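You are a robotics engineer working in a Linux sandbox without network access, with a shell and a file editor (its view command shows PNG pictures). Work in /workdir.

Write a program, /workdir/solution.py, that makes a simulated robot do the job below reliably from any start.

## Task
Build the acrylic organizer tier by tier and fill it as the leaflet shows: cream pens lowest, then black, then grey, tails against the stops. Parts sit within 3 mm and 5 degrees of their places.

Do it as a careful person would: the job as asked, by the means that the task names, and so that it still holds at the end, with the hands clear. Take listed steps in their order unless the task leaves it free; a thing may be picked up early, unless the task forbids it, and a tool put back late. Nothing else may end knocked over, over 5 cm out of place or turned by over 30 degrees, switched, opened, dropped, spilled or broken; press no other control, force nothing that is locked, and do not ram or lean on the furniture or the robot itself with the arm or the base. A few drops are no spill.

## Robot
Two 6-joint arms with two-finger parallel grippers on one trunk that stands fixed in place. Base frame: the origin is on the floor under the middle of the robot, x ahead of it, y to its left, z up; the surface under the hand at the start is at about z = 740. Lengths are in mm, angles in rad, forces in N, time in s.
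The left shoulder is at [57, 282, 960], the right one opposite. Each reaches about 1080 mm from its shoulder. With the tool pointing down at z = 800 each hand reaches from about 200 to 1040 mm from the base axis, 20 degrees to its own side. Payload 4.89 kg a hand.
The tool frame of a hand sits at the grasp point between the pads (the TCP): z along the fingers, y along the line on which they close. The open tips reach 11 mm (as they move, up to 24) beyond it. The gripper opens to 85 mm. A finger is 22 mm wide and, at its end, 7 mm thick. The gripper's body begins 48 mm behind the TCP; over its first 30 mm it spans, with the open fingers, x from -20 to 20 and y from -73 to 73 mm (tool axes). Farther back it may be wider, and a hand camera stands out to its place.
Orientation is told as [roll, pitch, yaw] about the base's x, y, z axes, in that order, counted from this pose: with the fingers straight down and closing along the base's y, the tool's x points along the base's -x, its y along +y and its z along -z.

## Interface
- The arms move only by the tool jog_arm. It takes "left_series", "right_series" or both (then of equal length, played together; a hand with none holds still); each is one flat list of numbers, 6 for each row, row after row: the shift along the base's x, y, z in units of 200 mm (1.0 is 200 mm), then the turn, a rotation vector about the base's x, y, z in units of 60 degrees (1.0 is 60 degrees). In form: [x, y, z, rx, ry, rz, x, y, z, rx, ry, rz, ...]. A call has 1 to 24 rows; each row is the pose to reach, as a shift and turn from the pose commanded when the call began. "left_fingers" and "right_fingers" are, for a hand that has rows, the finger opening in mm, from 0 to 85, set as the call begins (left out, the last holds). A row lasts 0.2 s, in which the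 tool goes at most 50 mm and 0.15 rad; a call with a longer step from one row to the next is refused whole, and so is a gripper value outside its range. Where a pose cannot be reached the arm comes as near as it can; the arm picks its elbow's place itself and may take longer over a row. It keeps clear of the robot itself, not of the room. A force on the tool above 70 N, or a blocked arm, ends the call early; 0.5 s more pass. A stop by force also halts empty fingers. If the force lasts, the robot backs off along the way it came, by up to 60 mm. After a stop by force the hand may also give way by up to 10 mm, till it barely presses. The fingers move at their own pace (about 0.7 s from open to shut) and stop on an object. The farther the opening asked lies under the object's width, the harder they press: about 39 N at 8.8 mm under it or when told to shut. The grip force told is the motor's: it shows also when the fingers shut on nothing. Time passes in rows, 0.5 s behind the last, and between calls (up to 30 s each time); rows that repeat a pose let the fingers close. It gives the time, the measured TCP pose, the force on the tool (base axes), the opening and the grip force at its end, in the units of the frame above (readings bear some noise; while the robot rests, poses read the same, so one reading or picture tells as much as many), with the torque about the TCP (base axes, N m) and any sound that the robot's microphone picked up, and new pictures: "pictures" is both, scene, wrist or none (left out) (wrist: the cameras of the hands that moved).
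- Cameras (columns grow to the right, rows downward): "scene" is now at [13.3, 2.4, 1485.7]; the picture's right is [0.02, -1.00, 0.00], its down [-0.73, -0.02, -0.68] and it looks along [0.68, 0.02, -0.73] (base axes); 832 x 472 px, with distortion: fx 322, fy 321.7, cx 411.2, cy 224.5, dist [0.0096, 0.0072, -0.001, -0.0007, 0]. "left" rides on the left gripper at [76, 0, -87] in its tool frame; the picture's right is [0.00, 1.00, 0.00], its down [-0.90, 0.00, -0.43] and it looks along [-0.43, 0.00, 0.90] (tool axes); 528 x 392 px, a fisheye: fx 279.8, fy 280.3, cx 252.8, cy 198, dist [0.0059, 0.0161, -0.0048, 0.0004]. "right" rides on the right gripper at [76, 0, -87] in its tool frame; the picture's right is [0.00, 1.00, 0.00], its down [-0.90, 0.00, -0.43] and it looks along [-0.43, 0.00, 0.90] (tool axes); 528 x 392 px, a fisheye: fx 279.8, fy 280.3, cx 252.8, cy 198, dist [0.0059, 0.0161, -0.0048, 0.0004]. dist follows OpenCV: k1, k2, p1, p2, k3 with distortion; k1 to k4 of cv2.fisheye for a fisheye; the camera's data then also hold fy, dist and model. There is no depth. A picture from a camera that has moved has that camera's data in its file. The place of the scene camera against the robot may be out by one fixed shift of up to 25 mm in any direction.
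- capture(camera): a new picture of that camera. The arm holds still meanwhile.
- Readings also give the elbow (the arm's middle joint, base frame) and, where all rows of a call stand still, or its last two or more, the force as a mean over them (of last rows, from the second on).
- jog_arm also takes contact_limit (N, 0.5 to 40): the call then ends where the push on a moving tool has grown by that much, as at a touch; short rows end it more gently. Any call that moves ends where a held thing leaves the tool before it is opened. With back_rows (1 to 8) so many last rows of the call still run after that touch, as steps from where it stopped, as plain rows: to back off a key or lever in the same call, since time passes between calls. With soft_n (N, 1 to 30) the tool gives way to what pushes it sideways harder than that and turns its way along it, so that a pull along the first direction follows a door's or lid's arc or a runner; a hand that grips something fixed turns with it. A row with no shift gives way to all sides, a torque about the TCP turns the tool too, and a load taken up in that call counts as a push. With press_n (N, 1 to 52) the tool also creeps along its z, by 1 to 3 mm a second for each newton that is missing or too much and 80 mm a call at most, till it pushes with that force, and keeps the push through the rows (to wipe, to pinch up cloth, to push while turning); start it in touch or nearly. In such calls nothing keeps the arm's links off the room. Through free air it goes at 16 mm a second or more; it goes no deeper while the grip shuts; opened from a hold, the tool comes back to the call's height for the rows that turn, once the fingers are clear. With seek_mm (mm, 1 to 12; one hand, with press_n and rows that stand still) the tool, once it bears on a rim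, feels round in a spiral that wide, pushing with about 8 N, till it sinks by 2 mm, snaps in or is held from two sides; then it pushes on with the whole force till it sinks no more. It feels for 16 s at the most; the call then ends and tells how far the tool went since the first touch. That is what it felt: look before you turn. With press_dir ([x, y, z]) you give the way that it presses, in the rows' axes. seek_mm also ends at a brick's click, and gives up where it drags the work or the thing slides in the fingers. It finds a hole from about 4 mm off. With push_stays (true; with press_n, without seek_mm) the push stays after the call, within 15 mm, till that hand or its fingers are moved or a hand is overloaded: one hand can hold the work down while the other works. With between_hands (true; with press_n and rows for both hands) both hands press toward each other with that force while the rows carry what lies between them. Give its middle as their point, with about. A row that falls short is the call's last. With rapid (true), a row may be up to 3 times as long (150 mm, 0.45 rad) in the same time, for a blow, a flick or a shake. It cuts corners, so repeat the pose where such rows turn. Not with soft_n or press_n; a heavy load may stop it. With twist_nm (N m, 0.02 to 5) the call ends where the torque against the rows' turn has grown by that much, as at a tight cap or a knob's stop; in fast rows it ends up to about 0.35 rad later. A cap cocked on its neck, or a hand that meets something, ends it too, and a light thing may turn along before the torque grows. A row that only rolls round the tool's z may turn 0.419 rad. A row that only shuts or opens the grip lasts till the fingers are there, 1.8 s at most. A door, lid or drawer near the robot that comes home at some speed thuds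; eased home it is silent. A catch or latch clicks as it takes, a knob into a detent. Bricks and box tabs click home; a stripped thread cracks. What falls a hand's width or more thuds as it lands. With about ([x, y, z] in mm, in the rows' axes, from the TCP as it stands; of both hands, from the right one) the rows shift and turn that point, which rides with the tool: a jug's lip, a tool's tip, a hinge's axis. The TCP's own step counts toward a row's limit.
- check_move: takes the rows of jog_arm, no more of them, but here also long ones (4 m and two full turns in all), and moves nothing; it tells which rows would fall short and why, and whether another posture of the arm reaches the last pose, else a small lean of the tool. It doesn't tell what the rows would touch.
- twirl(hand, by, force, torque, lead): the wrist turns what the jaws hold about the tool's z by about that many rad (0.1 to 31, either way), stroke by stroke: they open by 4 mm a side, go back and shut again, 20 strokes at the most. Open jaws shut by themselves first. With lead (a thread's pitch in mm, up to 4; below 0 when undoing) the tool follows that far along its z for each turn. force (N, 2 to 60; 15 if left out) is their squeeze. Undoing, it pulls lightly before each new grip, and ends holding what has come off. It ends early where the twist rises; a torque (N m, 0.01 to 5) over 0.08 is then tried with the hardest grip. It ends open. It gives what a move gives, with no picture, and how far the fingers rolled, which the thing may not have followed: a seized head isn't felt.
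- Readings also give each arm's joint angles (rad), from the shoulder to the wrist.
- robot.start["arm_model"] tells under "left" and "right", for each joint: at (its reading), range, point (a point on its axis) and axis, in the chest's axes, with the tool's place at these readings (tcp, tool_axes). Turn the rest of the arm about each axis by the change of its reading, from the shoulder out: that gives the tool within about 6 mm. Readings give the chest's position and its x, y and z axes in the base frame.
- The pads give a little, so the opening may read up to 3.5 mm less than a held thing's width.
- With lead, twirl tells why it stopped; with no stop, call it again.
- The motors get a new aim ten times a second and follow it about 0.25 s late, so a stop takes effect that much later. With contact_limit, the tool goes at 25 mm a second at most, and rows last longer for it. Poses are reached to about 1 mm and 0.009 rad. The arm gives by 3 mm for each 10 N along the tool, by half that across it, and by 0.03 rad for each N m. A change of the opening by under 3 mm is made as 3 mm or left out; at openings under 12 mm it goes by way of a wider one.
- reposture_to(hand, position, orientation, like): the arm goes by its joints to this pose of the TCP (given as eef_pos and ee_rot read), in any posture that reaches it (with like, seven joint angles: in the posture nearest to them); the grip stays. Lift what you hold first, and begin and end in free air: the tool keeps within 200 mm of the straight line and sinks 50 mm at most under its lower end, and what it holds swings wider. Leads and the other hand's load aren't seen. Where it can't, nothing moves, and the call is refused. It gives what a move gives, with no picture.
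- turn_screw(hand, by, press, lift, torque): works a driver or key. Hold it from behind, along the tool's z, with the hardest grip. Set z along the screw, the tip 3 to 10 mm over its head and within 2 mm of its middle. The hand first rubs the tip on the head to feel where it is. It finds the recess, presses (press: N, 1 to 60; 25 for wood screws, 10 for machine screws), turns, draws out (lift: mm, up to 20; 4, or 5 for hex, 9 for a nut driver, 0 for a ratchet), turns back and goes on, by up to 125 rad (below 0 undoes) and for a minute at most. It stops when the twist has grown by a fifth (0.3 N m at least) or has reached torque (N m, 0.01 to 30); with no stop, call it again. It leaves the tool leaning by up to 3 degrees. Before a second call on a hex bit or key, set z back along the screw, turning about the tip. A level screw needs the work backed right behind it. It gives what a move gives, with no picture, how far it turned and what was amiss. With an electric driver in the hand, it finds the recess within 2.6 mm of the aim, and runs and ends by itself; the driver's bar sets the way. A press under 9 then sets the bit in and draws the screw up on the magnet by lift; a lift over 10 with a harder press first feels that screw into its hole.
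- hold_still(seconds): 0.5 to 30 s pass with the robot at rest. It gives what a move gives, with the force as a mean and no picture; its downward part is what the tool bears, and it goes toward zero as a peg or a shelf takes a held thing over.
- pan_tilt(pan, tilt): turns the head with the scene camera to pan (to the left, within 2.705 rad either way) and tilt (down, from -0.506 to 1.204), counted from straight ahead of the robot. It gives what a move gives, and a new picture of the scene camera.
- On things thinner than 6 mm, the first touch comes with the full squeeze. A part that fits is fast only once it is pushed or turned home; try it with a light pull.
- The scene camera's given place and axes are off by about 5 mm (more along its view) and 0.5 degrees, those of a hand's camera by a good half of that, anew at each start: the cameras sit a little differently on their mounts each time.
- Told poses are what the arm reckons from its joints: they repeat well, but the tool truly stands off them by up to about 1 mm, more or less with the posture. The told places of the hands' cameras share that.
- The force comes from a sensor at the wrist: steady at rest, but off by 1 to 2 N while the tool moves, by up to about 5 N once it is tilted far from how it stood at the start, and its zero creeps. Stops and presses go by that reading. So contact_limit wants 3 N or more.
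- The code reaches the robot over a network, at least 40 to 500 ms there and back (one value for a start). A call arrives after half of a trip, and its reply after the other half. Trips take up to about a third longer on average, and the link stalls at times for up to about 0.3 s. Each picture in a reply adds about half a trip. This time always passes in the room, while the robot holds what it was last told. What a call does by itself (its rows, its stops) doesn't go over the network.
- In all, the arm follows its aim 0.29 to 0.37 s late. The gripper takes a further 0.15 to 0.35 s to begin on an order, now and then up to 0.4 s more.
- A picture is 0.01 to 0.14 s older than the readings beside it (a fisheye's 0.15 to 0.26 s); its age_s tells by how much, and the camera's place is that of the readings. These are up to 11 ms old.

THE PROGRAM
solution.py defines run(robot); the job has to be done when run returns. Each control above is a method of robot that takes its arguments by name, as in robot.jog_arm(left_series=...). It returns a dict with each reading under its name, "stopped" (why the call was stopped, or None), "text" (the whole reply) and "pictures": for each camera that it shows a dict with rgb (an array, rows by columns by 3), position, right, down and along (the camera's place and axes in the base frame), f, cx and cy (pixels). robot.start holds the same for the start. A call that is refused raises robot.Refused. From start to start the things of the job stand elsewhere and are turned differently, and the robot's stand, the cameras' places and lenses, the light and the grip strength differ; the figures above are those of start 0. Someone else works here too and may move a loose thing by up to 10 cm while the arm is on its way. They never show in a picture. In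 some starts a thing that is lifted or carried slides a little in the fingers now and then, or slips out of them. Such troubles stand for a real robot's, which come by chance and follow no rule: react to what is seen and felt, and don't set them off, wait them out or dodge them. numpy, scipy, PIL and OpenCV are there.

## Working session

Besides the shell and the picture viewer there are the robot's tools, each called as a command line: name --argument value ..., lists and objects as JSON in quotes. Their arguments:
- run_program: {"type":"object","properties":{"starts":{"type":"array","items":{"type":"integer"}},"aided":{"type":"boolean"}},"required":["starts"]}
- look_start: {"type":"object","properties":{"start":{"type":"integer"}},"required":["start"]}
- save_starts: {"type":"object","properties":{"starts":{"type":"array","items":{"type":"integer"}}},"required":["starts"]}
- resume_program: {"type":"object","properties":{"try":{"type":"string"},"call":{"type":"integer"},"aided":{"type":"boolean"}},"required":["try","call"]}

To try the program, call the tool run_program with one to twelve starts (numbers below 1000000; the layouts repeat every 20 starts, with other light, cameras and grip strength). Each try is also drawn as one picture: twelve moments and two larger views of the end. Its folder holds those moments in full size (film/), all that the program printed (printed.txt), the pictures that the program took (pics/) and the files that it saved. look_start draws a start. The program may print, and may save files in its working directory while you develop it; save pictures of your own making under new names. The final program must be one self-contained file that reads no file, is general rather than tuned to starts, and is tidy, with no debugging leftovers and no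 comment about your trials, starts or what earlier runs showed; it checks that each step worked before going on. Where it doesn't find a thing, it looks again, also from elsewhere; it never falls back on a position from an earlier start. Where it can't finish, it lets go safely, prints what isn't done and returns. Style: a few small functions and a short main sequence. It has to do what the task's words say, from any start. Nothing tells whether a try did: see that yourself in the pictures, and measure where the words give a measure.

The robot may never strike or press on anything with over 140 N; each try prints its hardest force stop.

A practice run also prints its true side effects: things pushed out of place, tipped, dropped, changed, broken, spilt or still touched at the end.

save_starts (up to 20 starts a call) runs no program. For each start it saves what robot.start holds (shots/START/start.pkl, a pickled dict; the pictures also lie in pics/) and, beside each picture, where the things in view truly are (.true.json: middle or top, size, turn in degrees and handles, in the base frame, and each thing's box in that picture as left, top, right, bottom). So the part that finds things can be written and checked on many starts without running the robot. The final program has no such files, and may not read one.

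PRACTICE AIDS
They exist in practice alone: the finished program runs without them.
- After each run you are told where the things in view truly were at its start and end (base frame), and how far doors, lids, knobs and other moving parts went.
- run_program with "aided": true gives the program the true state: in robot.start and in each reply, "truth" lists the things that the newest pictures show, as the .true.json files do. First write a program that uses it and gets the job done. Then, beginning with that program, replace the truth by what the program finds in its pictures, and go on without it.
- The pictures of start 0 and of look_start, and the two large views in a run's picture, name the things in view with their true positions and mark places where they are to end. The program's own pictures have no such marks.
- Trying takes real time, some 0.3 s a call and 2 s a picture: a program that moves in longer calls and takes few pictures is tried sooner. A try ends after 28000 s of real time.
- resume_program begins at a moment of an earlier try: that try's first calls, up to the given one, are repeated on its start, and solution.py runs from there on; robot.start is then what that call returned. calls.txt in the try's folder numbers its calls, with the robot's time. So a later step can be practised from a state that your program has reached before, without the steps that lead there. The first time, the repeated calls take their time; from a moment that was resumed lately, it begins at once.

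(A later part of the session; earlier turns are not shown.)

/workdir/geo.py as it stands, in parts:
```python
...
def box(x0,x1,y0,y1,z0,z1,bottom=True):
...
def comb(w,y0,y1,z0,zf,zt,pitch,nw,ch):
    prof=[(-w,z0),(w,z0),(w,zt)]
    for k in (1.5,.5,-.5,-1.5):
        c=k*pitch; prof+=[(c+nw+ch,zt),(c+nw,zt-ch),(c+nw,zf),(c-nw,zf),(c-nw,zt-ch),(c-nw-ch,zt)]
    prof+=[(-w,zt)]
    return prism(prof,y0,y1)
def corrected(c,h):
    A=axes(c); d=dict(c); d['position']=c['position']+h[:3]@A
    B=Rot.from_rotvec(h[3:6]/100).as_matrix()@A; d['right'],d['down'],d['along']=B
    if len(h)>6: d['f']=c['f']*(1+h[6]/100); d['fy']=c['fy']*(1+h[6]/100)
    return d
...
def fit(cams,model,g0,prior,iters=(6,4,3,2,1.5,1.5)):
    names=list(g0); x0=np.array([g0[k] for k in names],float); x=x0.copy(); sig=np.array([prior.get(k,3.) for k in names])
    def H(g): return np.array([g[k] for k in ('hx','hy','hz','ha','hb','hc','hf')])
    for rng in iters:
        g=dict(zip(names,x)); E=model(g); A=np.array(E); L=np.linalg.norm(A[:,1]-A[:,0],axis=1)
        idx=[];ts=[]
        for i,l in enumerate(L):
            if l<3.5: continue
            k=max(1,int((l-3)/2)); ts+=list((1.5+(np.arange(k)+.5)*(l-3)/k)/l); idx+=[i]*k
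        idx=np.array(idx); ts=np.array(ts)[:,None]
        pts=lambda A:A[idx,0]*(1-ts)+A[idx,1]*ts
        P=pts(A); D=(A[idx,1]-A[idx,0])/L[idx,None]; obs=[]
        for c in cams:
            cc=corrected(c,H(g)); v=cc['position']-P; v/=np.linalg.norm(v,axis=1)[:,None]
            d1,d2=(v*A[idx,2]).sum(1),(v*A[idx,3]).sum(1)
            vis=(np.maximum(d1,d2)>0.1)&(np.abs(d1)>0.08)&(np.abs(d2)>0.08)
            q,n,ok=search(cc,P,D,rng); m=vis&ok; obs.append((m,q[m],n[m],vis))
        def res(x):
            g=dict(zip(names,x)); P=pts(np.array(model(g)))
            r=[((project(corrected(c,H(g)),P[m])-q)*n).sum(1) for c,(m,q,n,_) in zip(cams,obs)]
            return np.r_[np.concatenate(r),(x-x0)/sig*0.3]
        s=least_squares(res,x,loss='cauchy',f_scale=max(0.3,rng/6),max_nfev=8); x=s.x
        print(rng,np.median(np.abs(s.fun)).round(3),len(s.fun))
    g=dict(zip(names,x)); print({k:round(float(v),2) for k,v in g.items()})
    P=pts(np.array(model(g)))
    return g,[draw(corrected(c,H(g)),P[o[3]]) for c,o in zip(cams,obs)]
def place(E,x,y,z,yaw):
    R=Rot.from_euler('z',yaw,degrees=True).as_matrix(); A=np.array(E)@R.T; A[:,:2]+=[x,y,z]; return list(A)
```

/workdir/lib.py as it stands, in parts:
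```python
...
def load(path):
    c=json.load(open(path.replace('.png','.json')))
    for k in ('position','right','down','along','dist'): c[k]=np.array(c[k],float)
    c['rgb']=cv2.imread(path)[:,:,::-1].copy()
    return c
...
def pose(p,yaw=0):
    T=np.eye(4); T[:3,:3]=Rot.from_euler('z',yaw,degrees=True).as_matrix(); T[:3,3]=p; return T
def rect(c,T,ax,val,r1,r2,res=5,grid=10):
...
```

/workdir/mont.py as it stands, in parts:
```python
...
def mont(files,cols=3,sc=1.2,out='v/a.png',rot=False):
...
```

View /workdir/v/a.png

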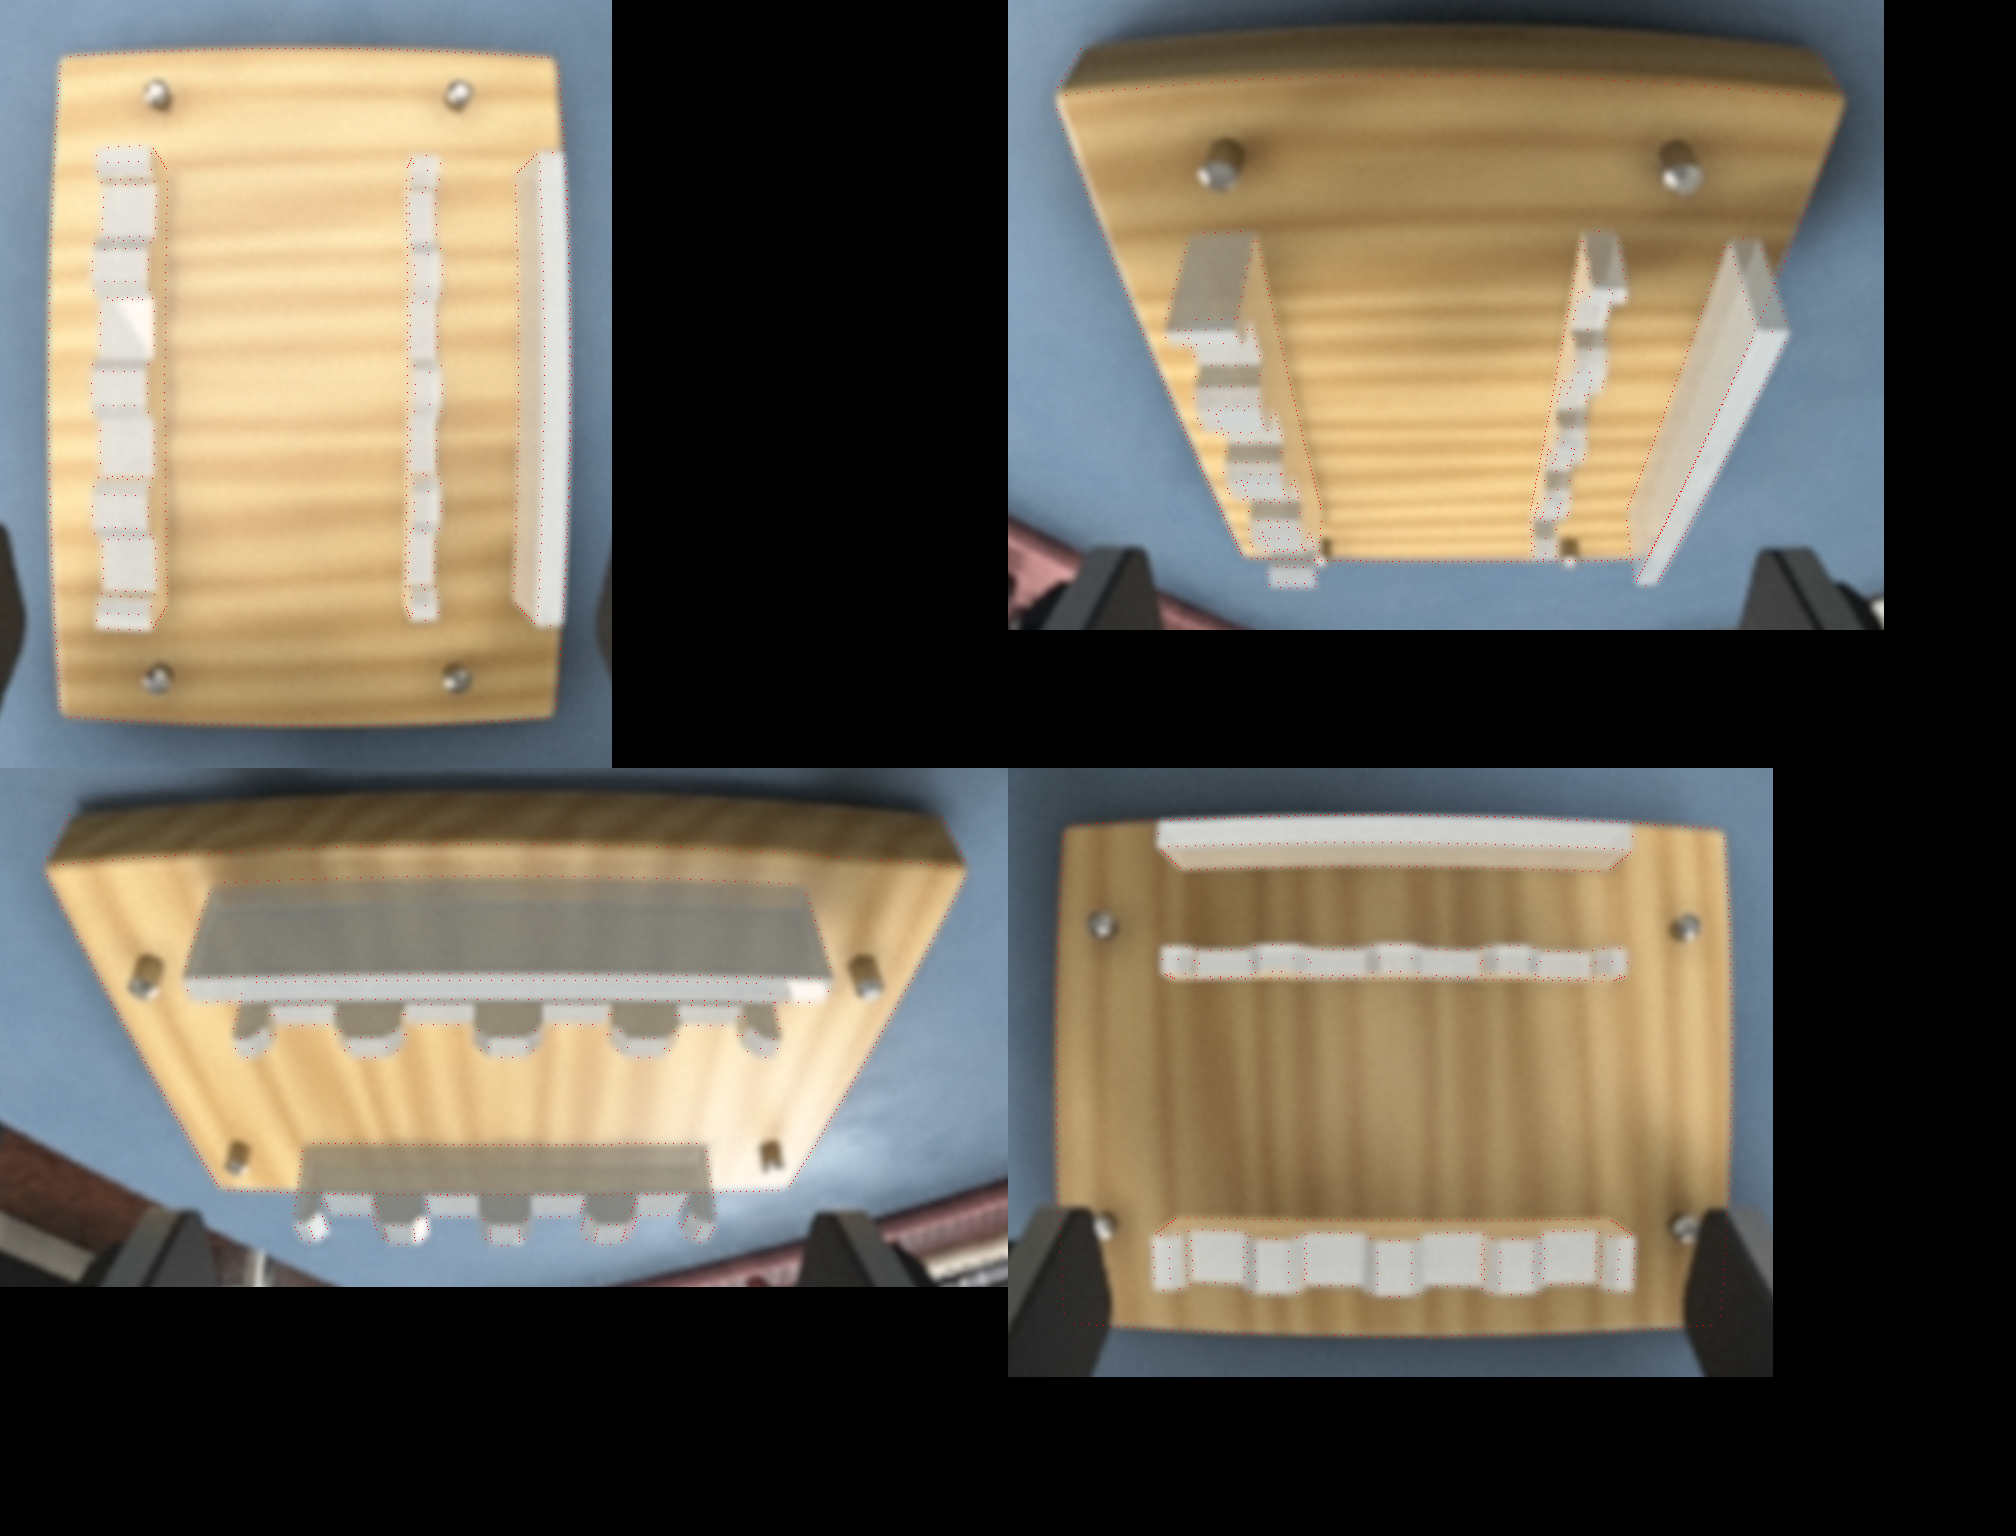

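```bash
cd /workdir; cat > g2.py <<'EOF'
from geo import *; from mont import mont
P='runs/003_start4/pics/'
cams=[load(P+f'{k:03d}_left.png') for k in (32,33,34,36,40)]
def model(g):
    E=box(-g['bx'],g['bx'],-g['by'],g['by'],0,g['bz'],False)+box(-g['w'],g['w'],g['w0'],g['w1'],g['bz'],g['wz'])
    E+=comb(g['w'],g['r0'],g['r1'],g['bz'],g['rf'],g['rt'],26,6.4,3)+comb(g['w'],g['f0'],g['f1'],g['bz'],g['ff'],g['ft'],26,6.4,3)
    ris=box(-g['sx'],g['sx'],-g['sy'],g['sy'],0,g['sz'])
    rail=box(-g['tx'],g['tx'],-g['ty'],g['ty'],0,g['tz'])
    E=E+place(ris,g['o1'],0,0,0)+place(ris,g['o2'],0,0,0)+place(rail,g['o3'],0,0,0)
    return place(E,g['x'],g['y'],g['z'],g['yaw'])
g0=dict(x=427.5,y=325,z=744,yaw=-90,bx=79,by=56,bz=3,w=52,w0=50,w1=56,wz=25,r0=23,r1=29,rf=9,rt=17,f0=-46,f1=-34,ff=17.6,ft=25.6,sx=6,sy=52,sz=38,tx=6,ty=52,tz=20,o1=108,o2=144,o3=180,hx=-1.58,hy=.48,hz=6.11,ha=.24,hb=-.2,hc=.37,hf=0)
g,ims=fit(cams,model,g0,dict(z=0.01,hf=0.001,hx=.05,hy=.05,hz=.05,ha=.02,hb=.02,hc=.02))
h=np.array([-1.58,.48,6.11,.24,-.2,.37])
T=pose([g['x'],g['y'],744],g['yaw']); C=[corrected(c,h) for c in cams]
cb=corrected(load(P+'026_left.png'),h); cb2=corrected(load(P+'024_left.png'),h); Tb=pose([463.57,-32.81,740],-33.85)
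mont([rect(C[4],T,0,144,(-60,60),(-5,55),8,5),rect(C[0],T,2,g['bz'],(-85,-25),(-60,0),8,5),rect(C[0],T,2,g['bz'],(25,85),(-60,0),8,5),rect(cb,Tb,0,-70,(-60,60),(0,60),8,5),rect(cb2,Tb,2,24,(-85,-25),(-60,0),8,5),rect(cb2,Tb,2,24,(25,85),(0,60),8,5)],3,1,'v/a.png')
import cv2
im=cv2.imread('v/a.png'); cv2.imwrite('v/a.png',np.hstack([im[:,:1440],im[:,1920:2400]]))
EOF
python3 g2.py
```

```text
6 0.446 6157
4 0.372 6143
3 0.332 5979
2 0.29 5804
1.5 0.274 5708
1.5 0.272 5708
{'x': 427.25, 'y': 325.04, 'z': 742.55, 'yaw': -89.96, 'bx': 79.41, 'by': 56.1, 'bz': 4.41, 'w': 52.01, 'w0': 50.1, 'w1': 56.04, 'wz': 25.75, 'r0': 22.73, 'r1': 28.8, 'rf': 10.37, 'rt': 18.1, 'f0': -46.18, 'f1': -34.26, 'ff': 19.01, 'ft': 27.11, 'sx': 6.0, 'sy': 51.89, 'sz': 37.84, 'tx': 5.89, 'ty': 51.95, 'tz': 23.71, 'o1': 107.98, 'o2': 143.85, 'o3': 179.86, 'hx': -1.81, 'hy': -0.55, 'hz': 6.49, 'ha': 0.53, 'hb': -0.36, 'hc': 0.34, 'hf': -0.0}
```

View /workdir/v/a.png

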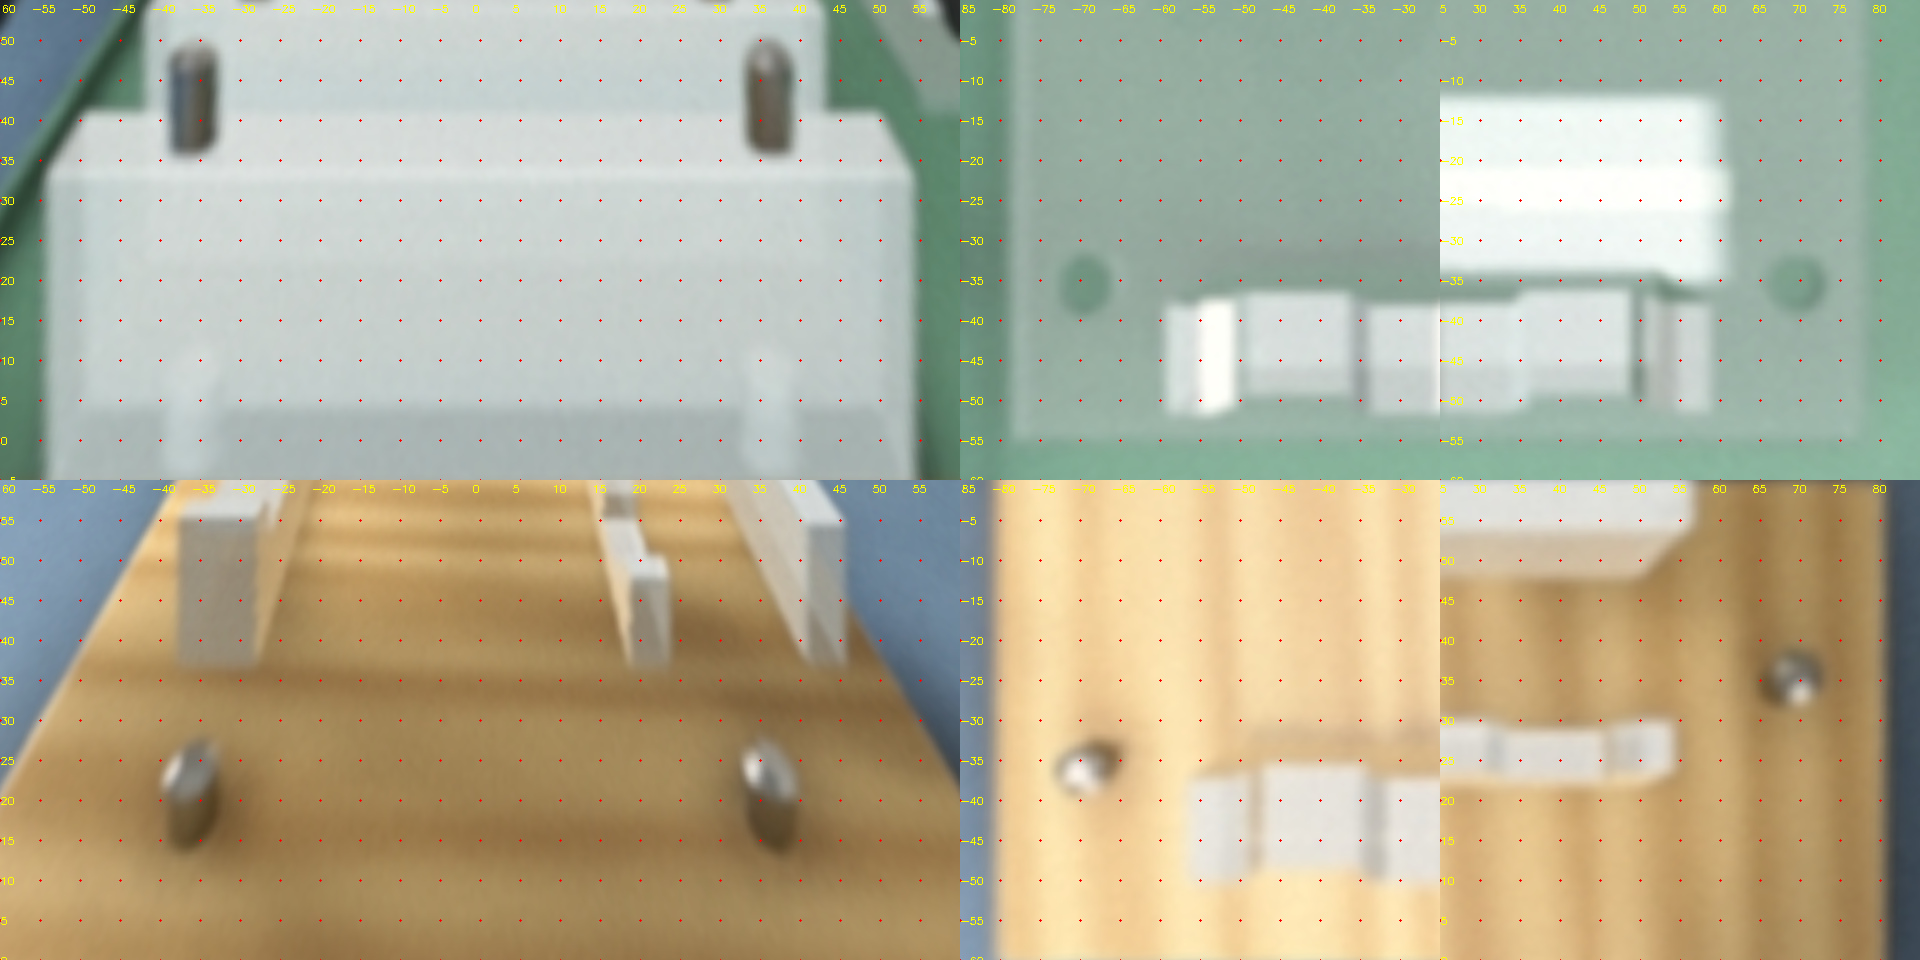

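```bash
cd /workdir; python3 - <<'EOF'
s=open('geo.py').read()
s=s.replace("def H(g): return np.array([g[k] for k in ('hx','hy','hz','ha','hb','hc','hf')])",
"def H(g,c): return np.array([g[k]+g.get(k+str([id(d) for d in cams].index(id(c))),0) for k in ('hx','hy','hz','ha','hb','hc','hf')])").replace("H(g)","H(g,c)")
s=s.replace("return np.r_[np.concatenate(r),(x-x0)/sig*0.3]","r=np.concatenate(r); fs=max(0.25,rng/6); return np.r_[np.sign(r)*fs*np.sqrt(np.log1p((r/fs)**2)),(x-x0)/sig*0.3]").replace("loss='cauchy',f_scale=max(0.3,rng/6),","")
s+='''
def perview(g0,prior,n):
    for i in range(n):
        for k in ('hx','hy','hz','ha','hb','hc'): g0[k+str(i)]=0; prior[k+str(i)]=0.5 if k in 'hxhyhz' else 0.15
'''
open('geo.py','w').write(s)
EOF
cat > g2.py <<'EOF'
from geo import *; from mont import mont
P='runs/003_start4/pics/'
cams=[load(P+f'{k:03d}_left.png') for k in (32,33,34,36,40,24,26,27,29)]
def model(g):
    E=box(-g['bx'],g['bx'],-g['by'],g['by'],0,g['bz'],False)+box(-g['w'],g['w'],g['w0'],g['w1'],g['bz'],g['bz']+g['wz'])
    cm=lambda z:comb(g['w'],g['r0'],g['r1'],z,z+g['rf'],z+g['rt'],26,g['nw'],3)+comb(g['w'],g['f0'],g['f1'],z,z+g['ff'],z+g['ft'],26,g['nw'],3)
    ris=box(-g['sx'],g['sx'],-g['sy'],g['sy'],0,g['sz'])
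    rail=box(-g['tx'],g['tx'],-g['ty'],g['ty'],0,g['tz'])
    E=E+cm(g['bz'])+place(ris,g['o1'],0,0,0)+place(ris,g['o2'],0,0,0)+place(rail,g['o3'],0,0,0)
    B=box(-g['Bx'],g['Bx'],-g['By'],g['By'],0,g['Bz'],False)+cm(g['Bz'])+box(-g['w'],g['w'],g['w0'],g['w1'],g['Bz'],g['Bz']+g['wz'])
    return place(E,g['x'],g['y'],g['z'],g['yaw'])+place(B,g['X'],g['Y'],740,g['YAW'])
g0=dict(X=463.5,Y=-32.8,YAW=-33.85,Bx=84,By=63,Bz=17.3,nw=6.4,x=427.3,y=325,z=744,yaw=-90,bx=79,by=56,bz=3,w=52,w0=50,w1=56,wz=22,r0=23,r1=29,rf=6,rt=14,f0=-46,f1=-34,ff=14.6,ft=22.6,sx=6,sy=52,sz=37,tx=6,ty=52,tz=22.5,o1=108,o2=144,o3=180,hx=-1.58,hy=.48,hz=6.11,ha=.24,hb=-.2,hc=.37,hf=0)
pr=dict(hf=0.001,o1=.003,o2=.003,o3=.003); perview(g0,pr,len(cams))
g,ims=fit(cams,model,g0,pr,(3,2,1.5,1.5))
import pickle; pickle.dump(g,open('g2.pkl','wb'))
mont([ims[2],ims[4]],1,1)
EOF
time python3 g2.py
```

```text
3 0.24 11537
2 0.21 11316
1.5 0.188 11070
1.5 0.186 11078
{'X': 463.21, 'Y': -32.97, 'YAW': -33.94, 'Bx': 83.6, 'By': 62.95, 'Bz': 17.31, 'nw': 6.47, 'x': 427.29, 'y': 324.89, 'z': 744.05, 'yaw': -90.0, 'bx': 79.21, 'by': 55.92, 'bz': 3.12, 'w': 52.0, 'w0': 49.95, 'w1': 55.94, 'wz': 21.85, 'r0': 22.87, 'r1': 28.98, 'rf': 5.84, 'rt': 13.8, 'f0': -46.17, 'f1': -34.13, 'ff': 15.02, 'ft': 23.03, 'sx': 6.06, 'sy': 51.83, 'sz': 37.35, 'tx': 5.97, 'ty': 51.89, 'tz': 23.45, 'o1': 108.0, 'o2': 144.0, 'o3': 180.0, 'hx': -1.43, 'hy': 0.72, 'hz': 5.83, 'ha': 0.13, 'hb': -0.04, 'hc': 0.32, 'hf': -0.0, 'hx0': 0.04, 'hy0': -0.34, 'hz0': 0.1, 'ha0': -0.15, 'hb0': 0.05, 'hc0': -0.05, 'hx1': 0.36, 'hy1': -0.22, 'hz1': 0.17, 'ha1': -0.11, 'hb1': -0.07, 'hc1': -0.11, 'hx2': -0.07, 'hy2': 0.22, 'hz2': 0.11, 'ha2': -0.07, 'hb2': 0.09, 'hc2': 0.18, 'hx3': 0.22, 'hy3': 0.28, 'hz3': -0.1, 'ha3': -0.24, 'hb3': 0.17, 'hc3': 0.32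, 'hx4': -0.01, 'hy4': -0.09, 'hz4': -0.04, 'ha4': 0.17, 'hb4': -0.2, 'hc4': -0.03, 'hx5': -0.12, 'hy5': 0.43, 'hz5': -0.14, 'ha5': -0.29, 'hb5': -0.05, 'hc5': -0.12, 'hx6': -0.32, 'hy6': -0.04, 'hz6': 0.19, 'ha6': 0.2, 'hb6': 0.05, 'hc6': 0.06, 'hx7': -0.41, 'hy7': -0.36, 'hz7': -0.15, 'ha7': 0.39, 'hb7': -0.17, 'hc7': -0.06, 'hx8': 0.31, 'hy8': 0.13, 'hz8': -0.16, 'ha8': 0.1, 'hb8': 0.11, 'hc8': -0.19}
real	0m13.196s
user	0m19.432s
sys	0m0.185s
```

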